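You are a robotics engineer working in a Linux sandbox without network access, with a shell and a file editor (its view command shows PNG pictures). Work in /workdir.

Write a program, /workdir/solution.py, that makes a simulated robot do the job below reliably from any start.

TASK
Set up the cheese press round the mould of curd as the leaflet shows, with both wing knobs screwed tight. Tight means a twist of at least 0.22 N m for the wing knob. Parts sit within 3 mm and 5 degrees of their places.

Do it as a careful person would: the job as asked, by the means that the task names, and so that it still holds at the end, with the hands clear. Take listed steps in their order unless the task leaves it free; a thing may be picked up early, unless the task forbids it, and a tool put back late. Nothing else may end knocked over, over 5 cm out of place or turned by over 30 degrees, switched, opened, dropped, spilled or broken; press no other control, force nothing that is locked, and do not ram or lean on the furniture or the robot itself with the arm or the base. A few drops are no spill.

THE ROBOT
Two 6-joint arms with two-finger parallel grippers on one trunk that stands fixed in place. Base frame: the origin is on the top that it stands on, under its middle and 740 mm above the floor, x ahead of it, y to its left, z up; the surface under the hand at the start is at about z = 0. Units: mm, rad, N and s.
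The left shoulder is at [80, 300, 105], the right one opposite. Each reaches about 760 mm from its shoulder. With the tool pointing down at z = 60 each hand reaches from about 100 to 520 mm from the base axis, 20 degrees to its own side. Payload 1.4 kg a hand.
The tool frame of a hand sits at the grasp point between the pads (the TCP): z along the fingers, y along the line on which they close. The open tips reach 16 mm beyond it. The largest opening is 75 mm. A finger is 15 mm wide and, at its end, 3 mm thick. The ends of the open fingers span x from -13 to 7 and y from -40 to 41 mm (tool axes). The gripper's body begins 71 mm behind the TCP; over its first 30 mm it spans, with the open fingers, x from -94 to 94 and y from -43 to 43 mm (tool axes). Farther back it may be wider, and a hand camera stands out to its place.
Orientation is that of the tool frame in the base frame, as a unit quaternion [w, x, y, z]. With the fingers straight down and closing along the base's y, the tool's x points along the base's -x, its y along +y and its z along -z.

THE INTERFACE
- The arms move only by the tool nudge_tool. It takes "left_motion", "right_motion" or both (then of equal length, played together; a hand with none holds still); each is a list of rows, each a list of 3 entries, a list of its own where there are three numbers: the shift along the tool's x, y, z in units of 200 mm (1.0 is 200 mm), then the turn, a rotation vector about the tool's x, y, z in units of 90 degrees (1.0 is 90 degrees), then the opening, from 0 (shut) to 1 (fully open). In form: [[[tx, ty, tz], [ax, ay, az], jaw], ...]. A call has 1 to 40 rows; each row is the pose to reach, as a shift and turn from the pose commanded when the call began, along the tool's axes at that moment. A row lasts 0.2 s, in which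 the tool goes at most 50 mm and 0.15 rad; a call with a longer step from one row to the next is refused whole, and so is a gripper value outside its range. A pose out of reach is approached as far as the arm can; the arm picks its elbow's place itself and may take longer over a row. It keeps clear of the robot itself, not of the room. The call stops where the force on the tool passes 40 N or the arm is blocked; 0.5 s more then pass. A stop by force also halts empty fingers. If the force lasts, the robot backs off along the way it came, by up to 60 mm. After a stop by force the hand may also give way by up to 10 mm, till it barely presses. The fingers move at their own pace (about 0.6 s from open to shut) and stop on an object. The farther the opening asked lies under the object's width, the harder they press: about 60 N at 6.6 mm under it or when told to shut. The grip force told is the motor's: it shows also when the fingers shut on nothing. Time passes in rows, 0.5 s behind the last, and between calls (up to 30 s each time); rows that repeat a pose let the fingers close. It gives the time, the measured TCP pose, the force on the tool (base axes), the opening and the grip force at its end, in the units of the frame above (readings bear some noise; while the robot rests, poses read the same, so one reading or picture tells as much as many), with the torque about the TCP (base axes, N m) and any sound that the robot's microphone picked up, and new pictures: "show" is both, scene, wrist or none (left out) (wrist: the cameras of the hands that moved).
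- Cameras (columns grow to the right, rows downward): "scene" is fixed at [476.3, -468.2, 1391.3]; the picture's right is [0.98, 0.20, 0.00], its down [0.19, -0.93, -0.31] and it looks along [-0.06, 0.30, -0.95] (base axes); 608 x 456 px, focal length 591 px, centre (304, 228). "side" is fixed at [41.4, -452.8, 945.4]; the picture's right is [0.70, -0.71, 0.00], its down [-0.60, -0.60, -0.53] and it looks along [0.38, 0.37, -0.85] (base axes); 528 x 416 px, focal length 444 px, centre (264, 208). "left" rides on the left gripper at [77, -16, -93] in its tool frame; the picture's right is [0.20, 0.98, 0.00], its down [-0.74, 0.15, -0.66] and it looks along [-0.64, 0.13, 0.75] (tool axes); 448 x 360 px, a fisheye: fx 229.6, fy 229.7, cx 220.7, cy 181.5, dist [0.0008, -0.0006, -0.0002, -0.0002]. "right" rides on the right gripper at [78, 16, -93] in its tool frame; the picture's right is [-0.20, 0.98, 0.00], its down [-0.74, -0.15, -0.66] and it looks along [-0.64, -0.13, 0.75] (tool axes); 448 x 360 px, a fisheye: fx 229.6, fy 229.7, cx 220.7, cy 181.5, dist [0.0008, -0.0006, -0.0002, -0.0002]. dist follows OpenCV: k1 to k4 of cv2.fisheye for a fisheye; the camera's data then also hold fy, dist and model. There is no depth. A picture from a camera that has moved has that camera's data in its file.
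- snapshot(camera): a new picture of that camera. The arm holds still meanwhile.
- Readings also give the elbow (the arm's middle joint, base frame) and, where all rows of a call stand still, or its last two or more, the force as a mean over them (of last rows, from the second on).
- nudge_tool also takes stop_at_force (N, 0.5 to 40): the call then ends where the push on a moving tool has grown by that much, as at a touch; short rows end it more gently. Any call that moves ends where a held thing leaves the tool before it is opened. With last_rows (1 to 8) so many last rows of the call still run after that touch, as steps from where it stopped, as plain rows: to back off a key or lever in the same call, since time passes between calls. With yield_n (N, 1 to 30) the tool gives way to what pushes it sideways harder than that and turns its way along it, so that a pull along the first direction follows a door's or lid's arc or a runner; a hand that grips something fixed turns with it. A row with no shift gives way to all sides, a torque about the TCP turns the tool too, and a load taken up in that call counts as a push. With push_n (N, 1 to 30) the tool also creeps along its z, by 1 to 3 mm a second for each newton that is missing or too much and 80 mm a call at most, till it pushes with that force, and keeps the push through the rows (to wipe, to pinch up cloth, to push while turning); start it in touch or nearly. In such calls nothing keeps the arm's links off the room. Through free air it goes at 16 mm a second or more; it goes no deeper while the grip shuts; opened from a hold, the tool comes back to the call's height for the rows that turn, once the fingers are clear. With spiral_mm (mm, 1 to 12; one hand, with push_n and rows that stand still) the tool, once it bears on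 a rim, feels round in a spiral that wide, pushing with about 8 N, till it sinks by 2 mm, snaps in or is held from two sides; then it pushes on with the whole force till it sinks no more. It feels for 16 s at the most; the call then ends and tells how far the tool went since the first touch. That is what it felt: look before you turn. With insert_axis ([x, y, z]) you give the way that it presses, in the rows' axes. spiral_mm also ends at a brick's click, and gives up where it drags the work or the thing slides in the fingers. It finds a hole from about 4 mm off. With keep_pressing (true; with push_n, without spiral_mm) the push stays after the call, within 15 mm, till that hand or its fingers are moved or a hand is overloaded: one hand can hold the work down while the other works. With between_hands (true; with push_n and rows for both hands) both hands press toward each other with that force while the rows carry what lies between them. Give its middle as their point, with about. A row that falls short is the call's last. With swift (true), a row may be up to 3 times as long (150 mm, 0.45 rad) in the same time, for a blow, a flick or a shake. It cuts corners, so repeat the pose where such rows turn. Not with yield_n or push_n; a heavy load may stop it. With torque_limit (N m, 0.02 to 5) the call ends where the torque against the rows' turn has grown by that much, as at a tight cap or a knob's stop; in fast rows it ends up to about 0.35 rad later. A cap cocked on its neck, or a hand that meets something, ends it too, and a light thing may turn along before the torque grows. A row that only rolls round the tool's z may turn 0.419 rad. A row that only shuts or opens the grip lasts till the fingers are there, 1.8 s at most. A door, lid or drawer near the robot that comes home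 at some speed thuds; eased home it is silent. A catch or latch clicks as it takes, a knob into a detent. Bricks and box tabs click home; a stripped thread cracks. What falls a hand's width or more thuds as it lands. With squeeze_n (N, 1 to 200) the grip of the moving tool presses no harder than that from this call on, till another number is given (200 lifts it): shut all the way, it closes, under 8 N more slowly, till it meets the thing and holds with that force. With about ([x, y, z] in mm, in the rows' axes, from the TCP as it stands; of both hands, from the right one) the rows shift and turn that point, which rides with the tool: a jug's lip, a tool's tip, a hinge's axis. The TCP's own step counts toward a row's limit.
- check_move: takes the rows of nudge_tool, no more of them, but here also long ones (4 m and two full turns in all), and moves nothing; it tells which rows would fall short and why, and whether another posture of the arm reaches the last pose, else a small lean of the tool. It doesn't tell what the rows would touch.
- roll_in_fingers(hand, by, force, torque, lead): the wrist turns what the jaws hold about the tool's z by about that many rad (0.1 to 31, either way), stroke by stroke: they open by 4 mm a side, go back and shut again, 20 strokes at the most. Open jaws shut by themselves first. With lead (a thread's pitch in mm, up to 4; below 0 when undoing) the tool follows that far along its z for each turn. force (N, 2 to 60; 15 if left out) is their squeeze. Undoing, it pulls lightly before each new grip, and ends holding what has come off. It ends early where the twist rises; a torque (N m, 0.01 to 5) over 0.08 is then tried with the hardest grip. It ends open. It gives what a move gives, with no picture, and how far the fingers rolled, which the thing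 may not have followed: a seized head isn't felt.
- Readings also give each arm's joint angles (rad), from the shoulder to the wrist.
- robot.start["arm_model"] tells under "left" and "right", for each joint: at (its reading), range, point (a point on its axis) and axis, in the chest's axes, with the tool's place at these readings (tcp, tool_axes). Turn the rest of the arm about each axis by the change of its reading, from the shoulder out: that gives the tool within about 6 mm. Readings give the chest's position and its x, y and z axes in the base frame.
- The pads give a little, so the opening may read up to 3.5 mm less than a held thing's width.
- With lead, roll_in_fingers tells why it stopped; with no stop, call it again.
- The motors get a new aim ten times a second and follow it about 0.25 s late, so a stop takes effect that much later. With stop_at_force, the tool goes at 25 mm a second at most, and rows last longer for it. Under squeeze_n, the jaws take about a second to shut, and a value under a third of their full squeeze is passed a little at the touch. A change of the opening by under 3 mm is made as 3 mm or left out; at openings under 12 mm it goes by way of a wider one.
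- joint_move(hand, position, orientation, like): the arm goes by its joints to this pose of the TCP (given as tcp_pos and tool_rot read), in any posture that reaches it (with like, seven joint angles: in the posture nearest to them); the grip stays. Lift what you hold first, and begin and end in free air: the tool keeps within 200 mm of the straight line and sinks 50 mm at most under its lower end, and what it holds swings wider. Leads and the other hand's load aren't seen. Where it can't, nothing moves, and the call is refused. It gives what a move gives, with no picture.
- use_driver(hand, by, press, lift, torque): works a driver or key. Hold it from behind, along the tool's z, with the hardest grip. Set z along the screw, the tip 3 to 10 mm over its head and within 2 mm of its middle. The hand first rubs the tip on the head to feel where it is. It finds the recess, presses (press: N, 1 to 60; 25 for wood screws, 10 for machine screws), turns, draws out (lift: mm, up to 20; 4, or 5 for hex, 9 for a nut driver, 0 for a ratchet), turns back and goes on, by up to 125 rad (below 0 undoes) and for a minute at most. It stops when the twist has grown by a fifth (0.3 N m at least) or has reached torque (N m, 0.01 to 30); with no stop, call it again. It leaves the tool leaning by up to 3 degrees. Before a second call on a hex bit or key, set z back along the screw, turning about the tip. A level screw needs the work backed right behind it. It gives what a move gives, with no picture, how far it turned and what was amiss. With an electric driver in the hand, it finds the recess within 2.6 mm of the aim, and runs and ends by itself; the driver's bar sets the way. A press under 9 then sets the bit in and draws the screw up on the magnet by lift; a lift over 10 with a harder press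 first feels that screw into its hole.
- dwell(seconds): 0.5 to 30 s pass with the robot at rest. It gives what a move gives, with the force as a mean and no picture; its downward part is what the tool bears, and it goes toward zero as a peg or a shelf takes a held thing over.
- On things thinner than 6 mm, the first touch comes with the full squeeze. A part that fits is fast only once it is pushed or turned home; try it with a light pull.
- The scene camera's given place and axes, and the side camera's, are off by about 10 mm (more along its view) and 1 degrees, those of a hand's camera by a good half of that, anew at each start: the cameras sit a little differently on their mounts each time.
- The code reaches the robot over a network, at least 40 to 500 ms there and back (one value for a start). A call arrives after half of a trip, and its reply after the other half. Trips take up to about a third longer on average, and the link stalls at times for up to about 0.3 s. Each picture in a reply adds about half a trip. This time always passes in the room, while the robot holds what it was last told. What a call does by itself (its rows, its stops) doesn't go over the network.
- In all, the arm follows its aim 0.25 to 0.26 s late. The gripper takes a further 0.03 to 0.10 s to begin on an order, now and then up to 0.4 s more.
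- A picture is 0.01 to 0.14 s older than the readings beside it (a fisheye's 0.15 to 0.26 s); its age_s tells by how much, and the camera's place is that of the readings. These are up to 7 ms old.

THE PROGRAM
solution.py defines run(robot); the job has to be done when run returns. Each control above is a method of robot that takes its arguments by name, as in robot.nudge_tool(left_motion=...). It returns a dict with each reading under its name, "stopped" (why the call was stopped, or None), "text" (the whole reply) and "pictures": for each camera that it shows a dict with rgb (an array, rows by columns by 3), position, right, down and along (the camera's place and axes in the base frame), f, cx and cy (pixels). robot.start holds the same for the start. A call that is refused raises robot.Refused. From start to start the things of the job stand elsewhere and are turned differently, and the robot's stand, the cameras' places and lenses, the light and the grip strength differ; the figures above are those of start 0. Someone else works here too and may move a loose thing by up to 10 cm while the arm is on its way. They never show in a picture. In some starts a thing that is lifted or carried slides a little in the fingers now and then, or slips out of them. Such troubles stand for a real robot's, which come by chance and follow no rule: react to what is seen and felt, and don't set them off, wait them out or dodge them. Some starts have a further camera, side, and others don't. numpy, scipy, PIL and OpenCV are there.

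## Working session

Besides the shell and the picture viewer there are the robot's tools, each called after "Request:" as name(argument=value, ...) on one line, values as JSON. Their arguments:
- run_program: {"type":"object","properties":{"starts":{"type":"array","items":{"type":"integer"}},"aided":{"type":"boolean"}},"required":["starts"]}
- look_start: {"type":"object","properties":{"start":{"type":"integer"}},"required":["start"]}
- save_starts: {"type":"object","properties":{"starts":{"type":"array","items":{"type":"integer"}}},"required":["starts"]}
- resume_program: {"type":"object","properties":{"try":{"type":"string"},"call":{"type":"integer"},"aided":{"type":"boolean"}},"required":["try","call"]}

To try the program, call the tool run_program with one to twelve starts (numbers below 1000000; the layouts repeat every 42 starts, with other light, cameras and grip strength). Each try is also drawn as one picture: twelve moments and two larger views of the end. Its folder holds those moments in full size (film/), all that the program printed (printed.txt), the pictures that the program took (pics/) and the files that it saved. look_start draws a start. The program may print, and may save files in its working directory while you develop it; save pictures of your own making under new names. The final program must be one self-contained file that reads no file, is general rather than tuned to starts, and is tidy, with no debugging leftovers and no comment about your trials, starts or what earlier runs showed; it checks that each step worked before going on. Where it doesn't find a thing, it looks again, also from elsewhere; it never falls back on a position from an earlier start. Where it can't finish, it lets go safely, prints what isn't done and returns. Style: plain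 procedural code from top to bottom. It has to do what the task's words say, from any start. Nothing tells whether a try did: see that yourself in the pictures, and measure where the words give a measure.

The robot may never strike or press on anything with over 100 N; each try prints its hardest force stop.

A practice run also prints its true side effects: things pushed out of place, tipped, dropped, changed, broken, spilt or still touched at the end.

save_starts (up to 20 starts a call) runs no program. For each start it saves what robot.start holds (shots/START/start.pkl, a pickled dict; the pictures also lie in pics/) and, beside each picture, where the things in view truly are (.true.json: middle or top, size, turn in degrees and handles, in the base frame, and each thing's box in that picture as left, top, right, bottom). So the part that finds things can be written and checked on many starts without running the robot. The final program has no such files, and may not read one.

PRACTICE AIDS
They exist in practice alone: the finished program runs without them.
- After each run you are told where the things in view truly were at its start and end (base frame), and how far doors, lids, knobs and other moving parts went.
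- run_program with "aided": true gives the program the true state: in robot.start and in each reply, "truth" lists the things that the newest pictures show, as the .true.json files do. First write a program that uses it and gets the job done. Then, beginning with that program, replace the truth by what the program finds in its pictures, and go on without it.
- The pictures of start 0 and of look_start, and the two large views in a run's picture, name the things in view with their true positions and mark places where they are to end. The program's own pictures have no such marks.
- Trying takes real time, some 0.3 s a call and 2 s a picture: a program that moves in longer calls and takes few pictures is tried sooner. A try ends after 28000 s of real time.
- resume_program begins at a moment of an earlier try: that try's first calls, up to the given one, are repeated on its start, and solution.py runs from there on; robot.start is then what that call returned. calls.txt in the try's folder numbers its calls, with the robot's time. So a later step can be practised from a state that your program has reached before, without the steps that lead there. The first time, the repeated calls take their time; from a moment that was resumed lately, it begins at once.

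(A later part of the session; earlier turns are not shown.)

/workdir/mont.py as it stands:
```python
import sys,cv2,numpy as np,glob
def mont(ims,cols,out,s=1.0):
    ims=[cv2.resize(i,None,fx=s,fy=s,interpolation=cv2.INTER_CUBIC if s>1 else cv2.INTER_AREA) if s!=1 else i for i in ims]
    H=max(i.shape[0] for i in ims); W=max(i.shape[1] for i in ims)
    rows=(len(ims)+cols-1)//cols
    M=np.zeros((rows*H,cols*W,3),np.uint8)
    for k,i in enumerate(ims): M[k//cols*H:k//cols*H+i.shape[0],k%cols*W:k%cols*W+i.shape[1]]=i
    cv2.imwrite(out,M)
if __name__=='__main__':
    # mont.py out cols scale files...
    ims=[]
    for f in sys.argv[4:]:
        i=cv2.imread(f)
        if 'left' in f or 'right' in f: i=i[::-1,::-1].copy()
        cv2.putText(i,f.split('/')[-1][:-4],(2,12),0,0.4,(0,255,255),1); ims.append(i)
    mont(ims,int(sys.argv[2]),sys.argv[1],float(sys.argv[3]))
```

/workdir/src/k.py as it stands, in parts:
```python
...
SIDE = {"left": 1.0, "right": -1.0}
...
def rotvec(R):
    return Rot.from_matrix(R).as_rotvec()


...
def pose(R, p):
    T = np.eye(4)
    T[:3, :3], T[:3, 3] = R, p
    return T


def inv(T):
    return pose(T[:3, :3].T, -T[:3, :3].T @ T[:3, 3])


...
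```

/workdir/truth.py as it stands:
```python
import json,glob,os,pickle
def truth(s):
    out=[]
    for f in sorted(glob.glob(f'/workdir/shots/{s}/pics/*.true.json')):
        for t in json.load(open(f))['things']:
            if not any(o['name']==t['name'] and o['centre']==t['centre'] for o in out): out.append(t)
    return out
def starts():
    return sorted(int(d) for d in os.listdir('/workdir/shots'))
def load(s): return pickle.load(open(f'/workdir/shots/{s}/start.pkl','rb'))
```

Request:
run_program(starts=[0,1,2,4,5,6], aided=true)

```text
start 0: the program ran to its end; ended at 145 s after 59 calls; force stops 0; side effects: none; picture: runs/009_start0/film.png
truly, at the start (base frame, mm): cheese press base middle [564.0, 102.0, 112.0], turned -7.0 degrees; whey dish middle [233.0, 284.0, 11.0], turned 85.0 degrees; curd mould middle [305.0, -216.0, 36.0], turned -74.0 degrees; follower disc middle [420.0, -175.0, 23.0], turned -90.0 degrees; pusher block middle [483.0, -45.0, 13.0], turned 150.0 degrees; wooden pressing bar middle [153.0, -46.0, 10.0], turned -73.0 degrees; gauge pin middle [450.0, 258.0, 53.0], turned -82.0 degrees; press spring middle [570.0, 246.0, 19.0], turned -157.0 degrees; press spring middle [323.0, 464.0, 19.0], turned 0.0 degrees; metal cross bar middle [298.0, 50.0, 19.0], turned -90.0 degrees; nylon washer middle [374.0, 399.0, 23.0], turned -82.0 degrees; nylon washer middle [381.0, 349.0, 23.0], turned -82.0 degrees; wing knob middle [238.0, -358.0, 10.0], turned 123.0 degrees; wing knob middle [391.0, -51.0, 10.0], turned 167.0 degrees; peg board middle [412.0, 329.0, 18.0], turned -82.0 degrees; leaflet middle [662.0, -279.0, 133.0], turned -86.0 degrees
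truly, at the end (base frame, mm): cheese press base middle [564.0, 102.0, 112.0], turned -7.0 degrees; whey dish middle [233.0, 284.0, 11.0], turned 85.0 degrees; curd mould middle [305.0, -216.0, 36.0], turned -74.0 degrees; follower disc middle [420.0, -175.0, 23.0], turned -90.0 degrees; pusher block middle [483.0, -45.0, 13.0], turned 150.0 degrees; wooden pressing bar middle [153.0, -46.0, 10.0], turned -73.0 degrees; gauge pin middle [450.0, 258.0, 53.0], turned -82.0 degrees; press spring middle [570.0, 246.0, 19.0], turned -157.0 degrees; press spring middle [323.0, 464.0, 19.0], turned 0.0 degrees; metal cross bar middle [298.0, 50.0, 19.0], turned -90.0 degrees; nylon washer middle [374.0, 399.0, 23.0], turned -82.0 degrees; nylon washer middle [381.0, 349.0, 23.0], turned -82.0 degrees; wing knob middle [238.0, -358.0, 10.0], turned 123.0 degrees; wing knob middle [391.0, -51.0, 10.0], turned 167.0 degrees
skip -10.0 250 290
skip 10.0 250 290

start 1: the program ran to its end; ended at 125 s after 59 calls; force stops 0; side effects: none; picture: runs/009_start1/film.png
truly, at the start (base frame, mm): cheese press base middle [440.0, 155.0, 112.0], turned -79.0 degrees; whey dish middle [182.0, 472.0, 11.0], turned -174.0 degrees; curd mould middle [297.0, -74.0, 36.0], turned 173.0 degrees; follower disc middle [432.0, -120.0, 23.0], turned -71.0 degrees; pusher block middle [401.0, -226.0, 13.0], turned 113.0 degrees; wooden pressing bar middle [145.0, 129.0, 10.0], turned 91.0 degrees; gauge pin middle [478.0, 335.0, 53.0], turned -90.0 degrees; press spring middle [479.0, 596.0, 19.0], turned 38.0 degrees; press spring middle [349.0, 419.0, 19.0], turned 107.0 degrees; metal cross bar middle [266.0, 135.0, 19.0], turned -98.0 degrees; nylon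 washer middle [422.0, 485.0, 23.0], turned -90.0 degrees; nylon washer middle [422.0, 435.0, 23.0], turned -90.0 degrees; wing knob middle [163.0, -69.0, 10.0], turned -114.0 degrees; wing knob middle [271.0, -200.0, 10.0], turned 179.0 degrees; leaflet middle [626.0, -243.0, 133.0], turned -91.0 degrees; peg board middle [450.0, 410.0, 18.0], turned -90.0 degrees
truly, at the end (base frame, mm): cheese press base middle [446.0, 251.0, 112.0], turned -45.0 degrees; whey dish middle [182.0, 472.0, 11.0], turned -174.0 degrees; curd mould middle [297.0, -74.0, 36.0], turned 173.0 degrees; follower disc middle [432.0, -120.0, 23.0], turned -71.0 degrees; pusher block middle [401.0, -226.0, 13.0], turned 113.0 degrees; wooden pressing bar middle [145.0, 129.0, 10.0], turned 91.0 degrees; gauge pin middle [452.0, 414.0, 53.0], turned -95.0 degrees; press spring middle [480.0, 599.0, 19.0], turned 38.0 degrees; press spring middle [349.0, 419.0, 19.0], turned 107.0 degrees; metal cross bar middle [266.0, 135.0, 19.0], turned -98.0 degrees; nylon washer middle [409.0, 568.0, 23.0], turned -95.0 degrees; nylon washer middle [405.0, 519.0, 23.0], turned -95.0 degrees; wing knob middle [163.0, -69.0, 10.0], turned -114.0 degrees; wing knob middle [271.0, -200.0, 10.0], turned 179.0 degrees; bar rest middle [233.0, 139.0, 7.0], turned -98.0 degrees; peg board middle [431.0, 492.0, 18.0], turned -95.0 degrees
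skip -10.0 250 290
skip 10.0 250 290

start 2: the program ran to its end; ended at 122 s after 59 calls; force stops 0; side effects: none; picture: runs/009_start2/film.png
truly, at the start (base frame, mm): cheese press base middle [528.0, -15.0, 112.0], turned 11.0 degrees; whey dish middle [239.0, 218.0, 11.0], turned -21.0 degrees; curd mould middle [146.0, -417.0, 36.0], turned -36.0 degrees; follower disc middle [367.0, -292.0, 23.0], turned -177.0 degrees; pusher block middle [301.0, -450.0, 13.0], turned -124.0 degrees; wooden pressing bar middle [228.0, -83.0, 24.0], turned -86.0 degrees; gauge pin middle [458.0, 167.0, 53.0], turned -89.0 degrees; press spring middle [524.0, 159.0, 19.0], turned 156.0 degrees; press spring middle [440.0, 216.0, 29.0], turned -176.0 degrees; metal cross bar middle [294.0, -78.0, 19.0], turned -86.0 degrees; nylon washer middle [400.0, 316.0, 23.0], turned -89.0 degrees; nylon washer middle [401.0, 266.0, 23.0], turned -89.0 degrees; wing knob middle [421.0, -431.0, 10.0], turned 112.0 degrees; wing knob middle [157.0, -234.0, 10.0], turned 35.0 degrees; peg board middle [429.0, 241.0, 18.0], turned -89.0 degrees; leaflet middle [644.0, -411.0, 133.0], turned -89.0 degrees
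truly, at the end (base frame, mm): cheese press base middle [528.0, -15.0, 112.0], turned 11.0 degrees; whey dish middle [239.0, 218.0, 11.0], turned -21.0 degrees; curd mould middle [146.0, -417.0, 36.0], turned -36.0 degrees; follower disc middle [367.0, -292.0, 23.0], turned -177.0 degrees; pusher block middle [301.0, -450.0, 13.0], turned -124.0 degrees; wooden pressing bar middle [228.0, -83.0, 24.0], turned -86.0 degrees; gauge pin middle [458.0, 167.0, 53.0], turned -89.0 degrees; press spring middle [524.0, 159.0, 19.0], turned 156.0 degrees; press spring middle [440.0, 216.0, 29.0], turned -176.0 degrees; metal cross bar middle [294.0, -78.0, 19.0], turned -86.0 degrees; nylon washer middle [400.0, 316.0, 23.0], turned -89.0 degrees; nylon washer middle [401.0, 266.0, 23.0], turned -89.0 degrees; wing knob middle [421.0, -431.0, 10.0], turned 112.0 degrees; wing knob middle [157.0, -234.0, 10.0], turned 35.0 degrees
skip -10.0 250 290
skip 10.0 250 290

start 4: the program ran to its end; ended at 126 s after 59 calls; force stops 0; side effects: none; picture: runs/009_start4/film.png
truly, at the start (base frame, mm): cheese press base middle [549.0, 174.0, 112.0], turned 176.0 degrees; whey dish middle [269.0, 391.0, 11.0], turned -16.0 degrees; curd mould middle [108.0, -139.0, 36.0], turned 45.0 degrees; follower disc middle [377.0, -104.0, 23.0], turned 28.0 degrees; pusher block middle [441.0, 33.0, 13.0], turned 0.0 degrees; wooden pressing bar middle [248.0, 87.0, 24.0], turned -83.0 degrees; gauge pin middle [456.0, 354.0, 53.0], turned -90.0 degrees; press spring middle [395.0, 363.0, 29.0], turned -23.0 degrees; press spring middle [520.0, 436.0, 19.0], turned 107.0 degrees; metal cross bar middle [313.0, 94.0, 19.0], turned -83.0 degrees; nylon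 washer middle [399.0, 503.0, 23.0], turned -90.0 degrees; nylon washer middle [399.0, 453.0, 23.0], turned -90.0 degrees; wing knob middle [127.0, 30.0, 10.0], turned 57.0 degrees; wing knob middle [403.0, -303.0, 10.0], turned 147.0 degrees; leaflet middle [638.0, -222.0, 133.0], turned -84.0 degrees; peg board middle [427.0, 429.0, 18.0], turned -90.0 degrees
truly, at the end (base frame, mm): cheese press base middle [549.0, 174.0, 112.0], turned 176.0 degrees; whey dish middle [269.0, 391.0, 11.0], turned -16.0 degrees; curd mould middle [108.0, -139.0, 36.0], turned 45.0 degrees; follower disc middle [377.0, -104.0, 23.0], turned 28.0 degrees; pusher block middle [441.0, 33.0, 13.0], turned 0.0 degrees; wooden pressing bar middle [248.0, 87.0, 24.0], turned -83.0 degrees; gauge pin middle [456.0, 354.0, 53.0], turned -90.0 degrees; press spring middle [395.0, 363.0, 29.0], turned -23.0 degrees; press spring middle [520.0, 436.0, 19.0], turned 107.0 degrees; metal cross bar middle [313.0, 94.0, 19.0], turned -83.0 degrees; nylon washer middle [399.0, 503.0, 23.0], turned -90.0 degrees; nylon washer middle [399.0, 453.0, 23.0], turned -90.0 degrees; wing knob middle [127.0, 30.0, 10.0], turned 57.0 degrees; wing knob middle [403.0, -303.0, 10.0], turned 147.0 degrees
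skip -10.0 250 290
skip 10.0 250 290

start 5: the program ran to its end; ended at 120 s after 59 calls; force stops 0; side effects: none; picture: runs/009_start5/film.png
truly, at the start (base frame, mm): cheese press base middle [394.0, 92.0, 112.0], turned -87.0 degrees; whey dish middle [225.0, 300.0, 11.0], turned -94.0 degrees; curd mould middle [291.0, -304.0, 36.0], turned -18.0 degrees; follower disc middle [306.0, -148.0, 23.0], turned -172.0 degrees; pusher block middle [426.0, -206.0, 13.0], turned -47.0 degrees; wooden pressing bar middle [139.0, 2.0, 16.0], turned 90.0 degrees; gauge pin middle [486.0, 291.0, 53.0], turned -87.0 degrees; press spring middle [326.0, 485.0, 19.0], turned 36.0 degrees; press spring middle [200.0, 437.0, 19.0], turned -175.0 degrees; metal cross bar middle [245.0, 69.0, 19.0], turned -92.0 degrees; nylon washer middle [424.0, 438.0, 23.0], turned -87.0 degrees; nylon washer middle [426.0, 388.0, 23.0], turned -87.0 degrees; wing knob middle [133.0, -150.0, 10.0], turned 17.0 degrees; wing knob middle [40.0, -149.0, 10.0], turned 95.0 degrees; peg board middle [455.0, 364.0, 18.0], turned -87.0 degrees; leaflet middle [606.0, -221.0, 133.0], turned -90.0 degrees
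truly, at the end (base frame, mm): cheese press base middle [394.0, 92.0, 112.0], turned -87.0 degrees; whey dish middle [225.0, 300.0, 11.0], turned -94.0 degrees; curd mould middle [291.0, -304.0, 36.0], turned -18.0 degrees; follower disc middle [306.0, -148.0, 23.0], turned -172.0 degrees; pusher block middle [426.0, -206.0, 13.0], turned -47.0 degrees; wooden pressing bar middle [139.0, 2.0, 16.0], turned 90.0 degrees; gauge pin middle [486.0, 291.0, 53.0], turned -87.0 degrees; press spring middle [326.0, 485.0, 19.0], turned 36.0 degrees; press spring middle [200.0, 437.0, 19.0], turned -175.0 degrees; metal cross bar middle [245.0, 69.0, 19.0], turned -92.0 degrees; nylon washer middle [424.0, 438.0, 23.0], turned -87.0 degrees; nylon washer middle [426.0, 388.0, 23.0], turned -87.0 degrees; wing knob middle [133.0, -150.0, 10.0], turned 17.0 degrees; wing knob middle [40.0, -149.0, 10.0], turned 95.0 degrees
skip -10.0 250 290
skip 10.0 250 290

start 6: the program ran to its end; ended at 127 s after 59 calls; force stops 0; side effects: none; picture: runs/009_start6/film.png
truly, at the start (base frame, mm): cheese press base middle [511.0, 157.0, 112.0], turned -176.0 degrees; whey dish middle [181.0, 481.0, 11.0], turned -41.0 degrees; curd mould middle [256.0, -65.0, 36.0], turned -5.0 degrees; follower disc middle [31.0, -147.0, 23.0], turned 6.0 degrees; pusher block middle [376.0, -275.0, 13.0], turned 70.0 degrees; wooden pressing bar middle [153.0, -55.0, 10.0], turned 84.0 degrees; gauge pin middle [484.0, 303.0, 53.0], turned -78.0 degrees; press spring middle [384.0, 519.0, 19.0], turned 84.0 degrees; press spring middle [206.0, 359.0, 19.0], turned -101.0 degrees; metal cross bar middle [254.0, 153.0, 19.0], turned -82.0 degrees; nylon washer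 middle [397.0, 437.0, 23.0], turned -78.0 degrees; nylon washer middle [408.0, 388.0, 23.0], turned -78.0 degrees; wing knob middle [396.0, -167.0, 10.0], turned -3.0 degrees; wing knob middle [264.0, -208.0, 10.0], turned -13.0 degrees; peg board middle [441.0, 370.0, 18.0], turned -78.0 degrees; leaflet middle [575.0, -197.0, 133.0], turned -99.0 degrees
truly, at the end (base frame, mm): cheese press base middle [511.0, 157.0, 112.0], turned -176.0 degrees; whey dish middle [181.0, 481.0, 11.0], turned -41.0 degrees; curd mould middle [256.0, -65.0, 36.0], turned -5.0 degrees; follower disc middle [31.0, -147.0, 23.0], turned 6.0 degrees; pusher block middle [376.0, -275.0, 13.0], turned 70.0 degrees; wooden pressing bar middle [153.0, -55.0, 10.0], turned 84.0 degrees; gauge pin middle [484.0, 303.0, 53.0], turned -78.0 degrees; press spring middle [384.0, 519.0, 19.0], turned 84.0 degrees; press spring middle [206.0, 359.0, 19.0], turned -101.0 degrees; metal cross bar middle [254.0, 153.0, 19.0], turned -82.0 degrees; nylon washer middle [397.0, 437.0, 23.0], turned -78.0 degrees; nylon washer middle [408.0, 388.0, 23.0], turned -78.0 degrees; wing knob middle [396.0, -167.0, 10.0], turned -3.0 degrees; wing knob middle [264.0, -208.0, 10.0], turned -13.0 degrees; bar rest middle [221.0, 149.0, 7.0], turned -82.0 degrees
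skip -10.0 250 290
skip 10.0 250 290
```

```bash
cd /workdir; ls -d runs/* | tail -6; python3 mont.py v/a.png 3 1 $(for r in $(ls -d runs/* | tail -6); do ls $r/pics/*scene.png | sed -n 2p; done)
```

```text
runs/009_start0
runs/009_start1
runs/009_start2
runs/009_start4
runs/009_start5
runs/009_start6
```

View /workdir/v/a.png

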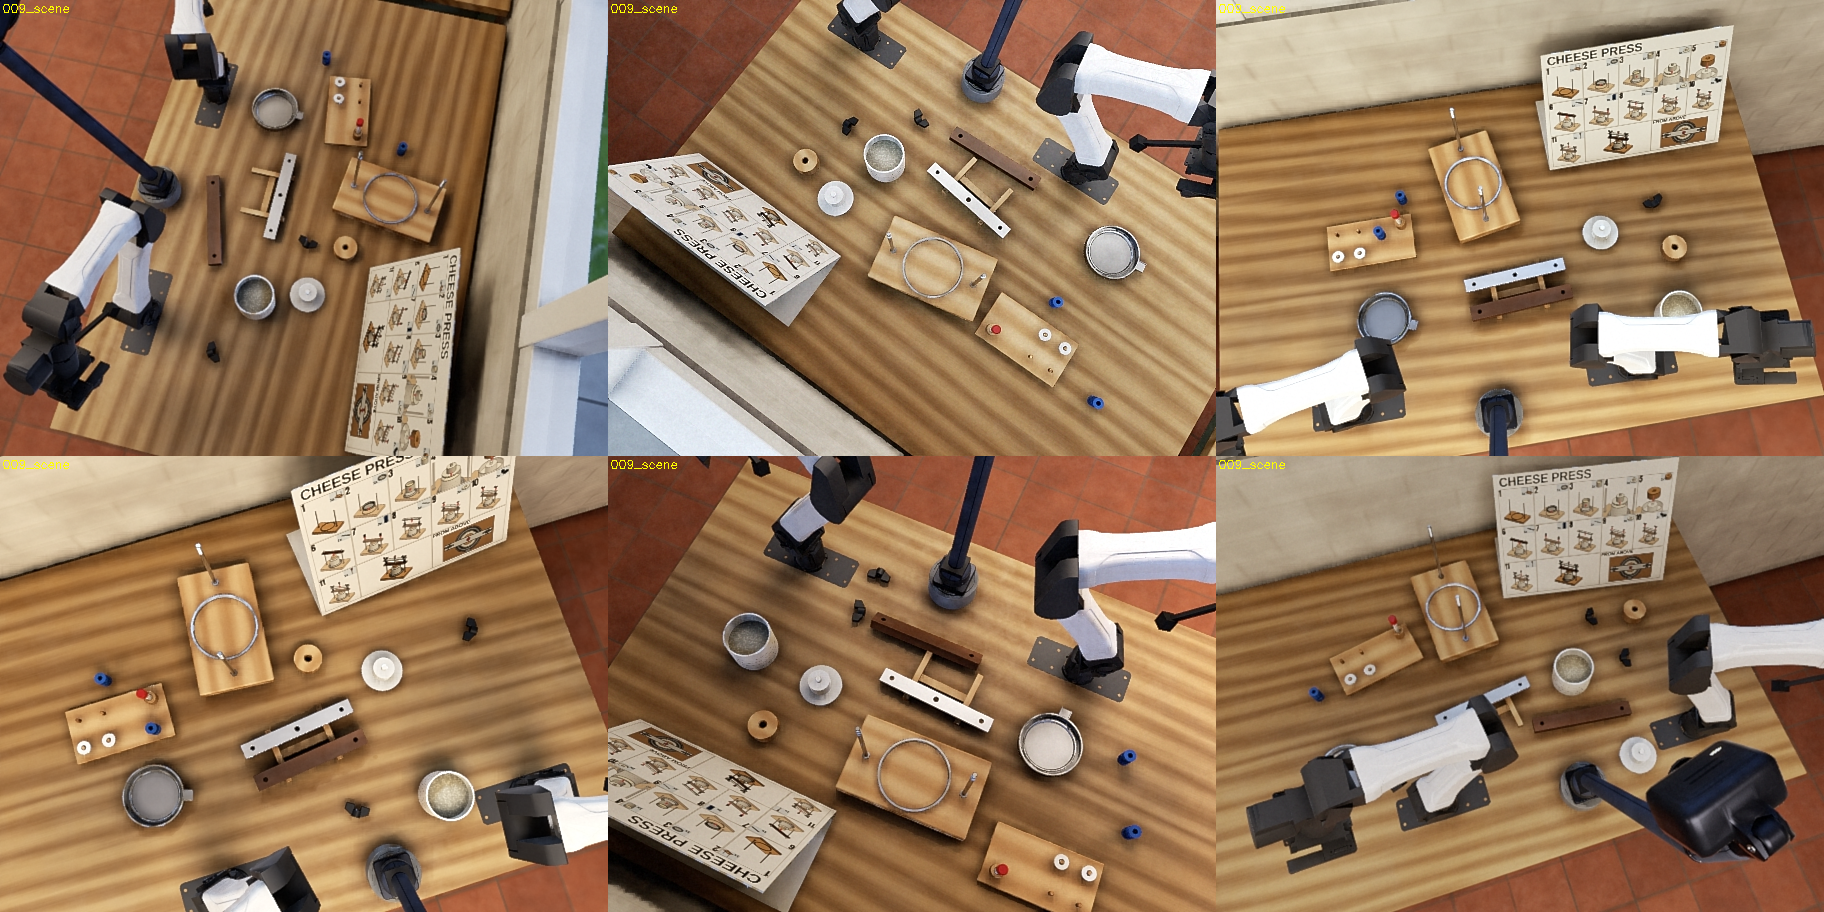

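```bash
cd /workdir; python3 - <<'E'
import pickle,json
L=pickle.load(open('runs/009_start1/pics.pkl','rb'))
for p in L:
    t={x['name']:x for x in p['reading'].get('truth',[])}
    print(p['cam'],p['reading']['clock'],p['reading']['left_tcp_pos'],[ (t[n]['centre'],t[n]['yaw']) if n in t else None for n in ['cheese press base','peg board']])
E
python3 mont.py v/a.png 3 0.8 $(ls runs/009_start1/film/* | sed -n 4,9p)
```

```text
scene 18.6 [30.3, 472.6, 219.0] [([440.0, 155.0, 112.0], -79.0), None]
side 18.6 [30.3, 472.6, 219.0] [([440.0, 155.0, 112.0], -79.0), None]
left 23.2 [234.7, 477.4, 167.5] [([440.0, 155.0, 112.0], -79.0), ([450.0, 410.0, 18.0], -90.0)]
left 26.1 [284.3, 361.5, 167.8] [([440.0, 155.0, 112.0], -79.0), ([450.0, 410.0, 18.0], -90.0)]
left 29.0 [278.9, 241.4, 163.6] [([440.0, 155.0, 112.0], -79.0), ([450.0, 410.0, 18.0], -90.0)]
left 31.9 [205.0, 154.4, 159.9] [([440.0, 155.0, 112.0], -79.0), ([450.0, 410.0, 18.0], -90.0)]
left 34.3 [226.0, 135.5, 276.0] [([440.0, 155.0, 112.0], -79.0), ([450.0, 410.0, 18.0], -90.0)]
left 37.4 [297.1, 214.2, 284.7] [([440.0, 155.0, 112.0], -79.0), ([450.0, 410.0, 18.0], -90.0)]
left 42.1 [352.0, 299.8, 286.2] [([440.0, 155.0, 112.0], -79.0), ([450.0, 410.0, 18.0], -90.0)]
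left 44.6 [426.0, 235.6, 295.6] [([440.0, 155.0, 112.0], -79.0), ([450.0, 410.0, 18.0], -90.0)]
left 47.5 [462.3, 114.1, 319.0] [([440.0, 155.0, 112.0], -79.0), ([450.0, 410.0, 18.0], -90.0)]
left 56.5 [463.5, 110.5, 313.9] [([440.0, 155.0, 112.0], -79.0), ([450.0, 410.0, 18.0], -90.0)]
left 59.8 [304.8, 327.1, 150.3] [([437.0, 260.0, 146.0], -50.0), ([434.0, 472.0, 18.0], -92.0)]
left 65.9 [249.9, 368.8, 131.2] [([446.0, 251.0, 112.0], -45.0), ([431.0, 492.0, 18.0], -95.0)]
right 76.1 [32.1, 472.8, 218.9] [([446.0, 251.0, 112.0], -45.0), ([431.0, 492.0, 18.0], -95.0)]
right 79.0 [32.0, 472.7, 218.7] [([446.0, 251.0, 112.0], -45.0), None]
right 81.9 [31.9, 472.7, 218.5] [([446.0, 251.0, 112.0], -45.0), None]
right 84.8 [31.8, 472.8, 218.3] [([446.0, 251.0, 112.0], -45.0), None]
right 87.1 [31.7, 472.7, 218.2] [([446.0, 251.0, 112.0], -45.0), ([431.0, 492.0, 18.0], -95.0)]
right 90.3 [31.6, 472.7, 218.0] [([446.0, 251.0, 112.0], -45.0), None]
right 93.4 [31.6, 472.7, 217.9] [([446.0, 251.0, 112.0], -45.0), None]
right 98.3 [31.3, 472.6, 217.8] [([446.0, 251.0, 112.0], -45.0), None]
right 101.2 [31.2, 472.6, 217.7] [([446.0, 251.0, 112.0], -45.0), None]
right 110.1 [31.1, 472.5, 217.4] [([446.0, 251.0, 112.0], -45.0), None]
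right 113.4 [31.0, 472.5, 217.3] [([446.0, 251.0, 112.0], -45.0), None]
right 119.5 [31.1, 472.4, 217.1] [([446.0, 251.0, 112.0], -45.0), None]
scene 124.9 [31.1, 472.4, 217.0] [([446.0, 251.0, 112.0], -45.0), ([431.0, 492.0, 18.0], -95.0)]
```

View /workdir/v/a.png

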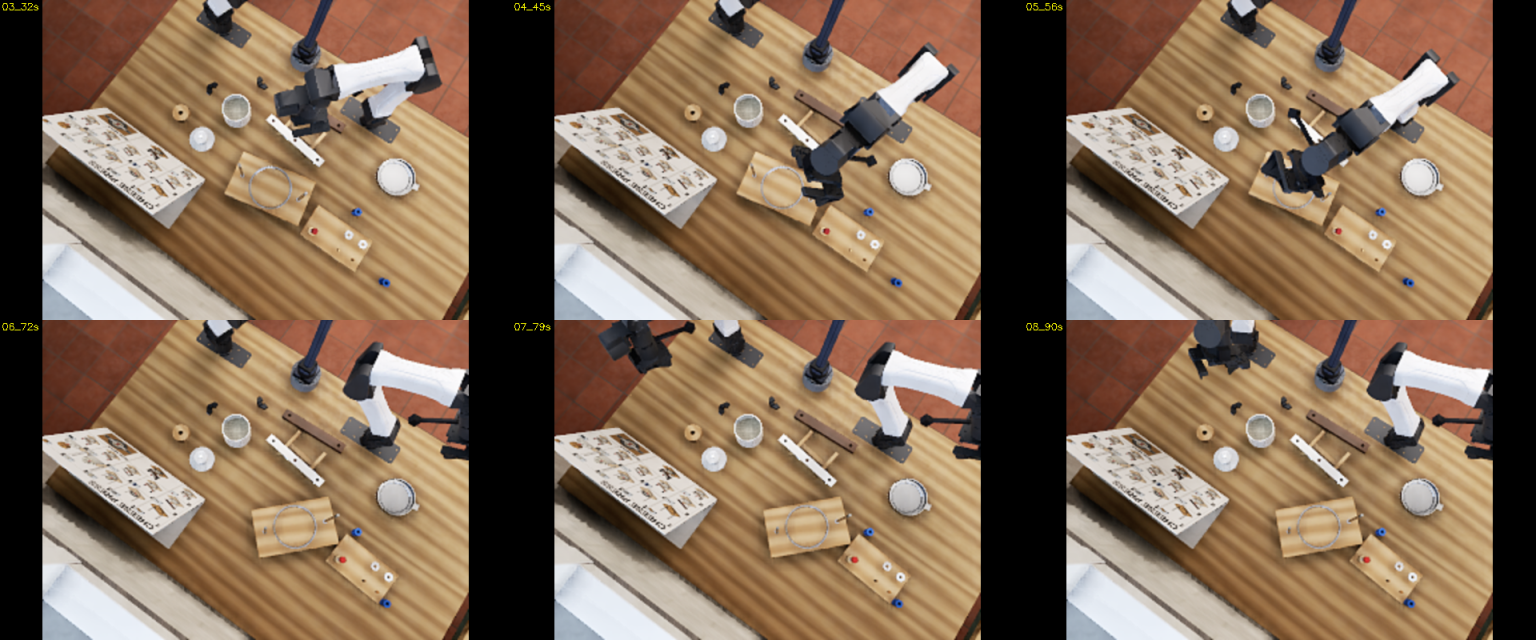

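```bash
cd /workdir
python3 - <<'E'
import pickle,cv2,numpy as np
from mont import mont
L=pickle.load(open('runs/009_start4/pics.pkl','rb'))
ims=[]
for k in [8,9]:
    p=L[k]; print(p['cam'],p['reading']['left_finger_gap'])
    i=p['pic']['rgb'][::-1,::-1,::-1][0:230,70:400].astype(float)/255
    i=cv2.resize((np.clip(i*1.5,0,1)**0.45*255).astype(np.uint8),None,fx=3,fy=3,interpolation=cv2.INTER_CUBIC)
    for x in range(80,400,20): cv2.putText(i,str(x),((x-70)*3-8,685),0,0.35,(0,0,255),1); cv2.line(i,((x-70)*3+1,660),((x-70)*3+1,672),(0,0,255))
    for y in range(0,230,20): cv2.putText(i,str(y),(14,y*3+5),0,0.35,(0,0,255),1); cv2.line(i,(0,y*3+1),(12,y*3+1),(0,0,255))
    ims.append(i)
L=pickle.load(open('runs/006_start4/pics.pkl','rb'))
for k in [14,17]:
    i=L[k]['pic']['rgb'][::-1,::-1,::-1][0:230,70:400].astype(float)/255
    ims.append(cv2.resize((np.clip(i*1.5,0,1)**0.45*255).astype(np.uint8),None,fx=3,fy=3,interpolation=cv2.INTER_CUBIC))
mont(ims,2,'v/a.png')
E
```

```text
left 14.9
left 74.9
```

View /workdir/v/a.png

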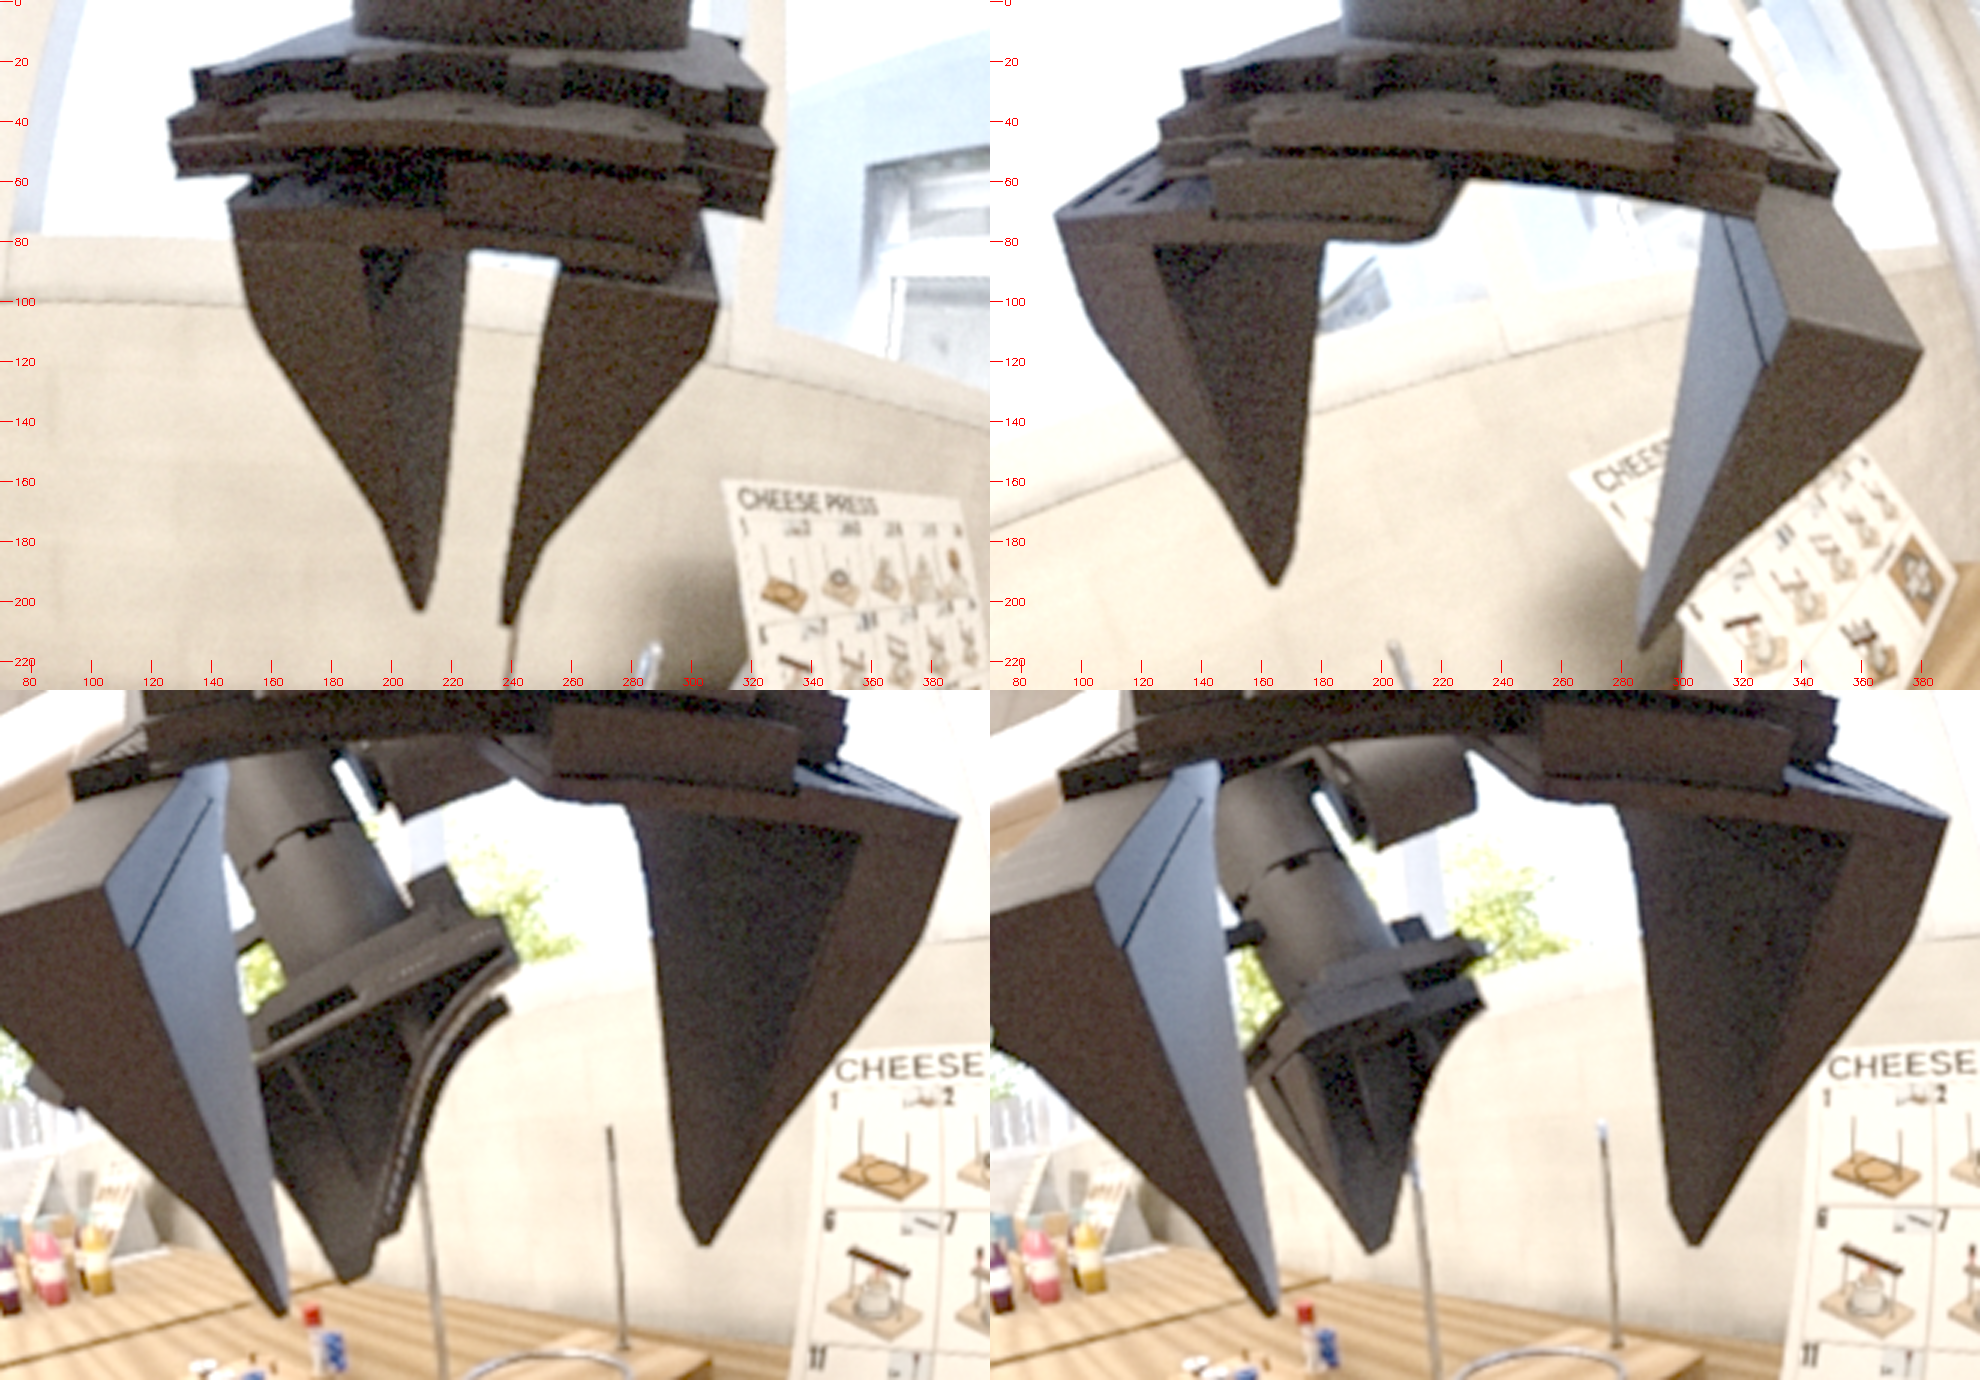

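```bash
cd /workdir; python3 - <<'E'
import sys; sys.path[:0]=['/workdir','/workdir/src']
from k import *
from truth import *
import pickle
np.set_printoptions(precision=4,suppress=True,linewidth=150)
# camera in tool, averaged over starts
for h in SIDE:
    Ts=[]
    for s in starts():
        d=load(s); p=d['pictures'][h]; w,x,y,z=d[h+'_tool_rot']
        T=pose(Rot.from_quat([x,y,z,w]).as_matrix(),d[h+'_tcp_pos'])
        C=pose(np.array([p['right'],p['down'],p['along']]).T,p['position']); Ts.append(inv(T)@C)
    Ts=np.array(Ts); print(h,Ts.mean(0),Ts.std(0)[:3,3],Ts.std(0)[:3,:3].max(), rotvec(Ts.mean(0)[:3,:3]))
    if h=='left': C0=Ts.mean(0)
print(set((p['f'],p['cx'],p['cy'],tuple(p.get('dist',[]))) for s in starts() for c,p in load(s)['pictures'].items() if c in SIDE))
def ray(x,y):
    u,v=(447-x-220.7)/229.6,(359-y-181.5)/229.7; t=np.hypot(u,v)
    return C0[:3,:3]@np.array([np.sin(t)*u/t,np.sin(t)*v/t,np.cos(t)])
def tri(a,b,s):
    A=np.zeros((3,3));B=np.zeros(3)
    for px,g in [(a,14.9),(b,74.9)]:
        r=ray(*px); o=C0[:3,3]-[0,s*g/2,0]; P=np.eye(3)-np.outer(r,r); A+=P;B+=P@o
    return np.linalg.solve(A,B).round(1)
for n,a,b in [('tip',(209.5,203),(164.5,195.5)),('kink',(197,174),(149,167)),('ou',(153.5,106),(103,106)),('ot',(146,67),(92,72)),('ift',(190,82),(124,82)),('back',(226,84),(181,82)),('backtip',(214,190),(171,185))]: print('A',n,tri(a,b,1))
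for n,a,b in [('tip',(238.5,208),(287,217)),('kink',(250,182),(306,189)),('ou',(304,118),(374,132)),('ot',(309,100),(380,117)),('ift',(256,94),(335,106))]: print('B',n,tri(a,b,-1))
E
```

```text
left [[  0.2027  -0.7388  -0.6427  77.4735]
 [  0.9792   0.1529   0.1331 -16.015 ]
 [ -0.0001  -0.6563   0.7545 -93.3635]
 [  0.       0.       0.       1.    ]] [0.8793 0.5593 0.4089] 0.0011471401638416489 [-0.5991 -0.4877  1.304 ]
right [[ -0.2028  -0.7385  -0.643   77.4052]
 [  0.9792  -0.1531  -0.133   16.0617]
 [ -0.0002  -0.6567   0.7542 -93.7799]
 [  0.       0.       0.       1.    ]] [0.4762 0.3318 0.3222] 0.001362745240953714 [-0.5151 -0.6324  1.6898]
{(229.6, 220.7, 181.5, (np.float64(0.0008), np.float64(-0.0006), np.float64(-0.0002), np.float64(-0.0002)))}
A tip [ 1.5  2.8 22.4]
A kink [-1.6  9.4  0.6]
A ou [ -1.2  26.2 -41.5]
A ot [ -0.5  25.5 -61.2]
A ift [  2.4   5.9 -56.3]
A back [-52.1   3.5 -29.5]
A backtip [-9.8  2.8 24.6]
B tip [ 1.4 -0.2 22.9]
B kink [-0.5 -5.1 -1.9]
B ou [  2.9 -22.9 -47.1]
B ot [  1.1 -23.6 -53.8]
B ift [  1.1  -3.9 -53.3]
```

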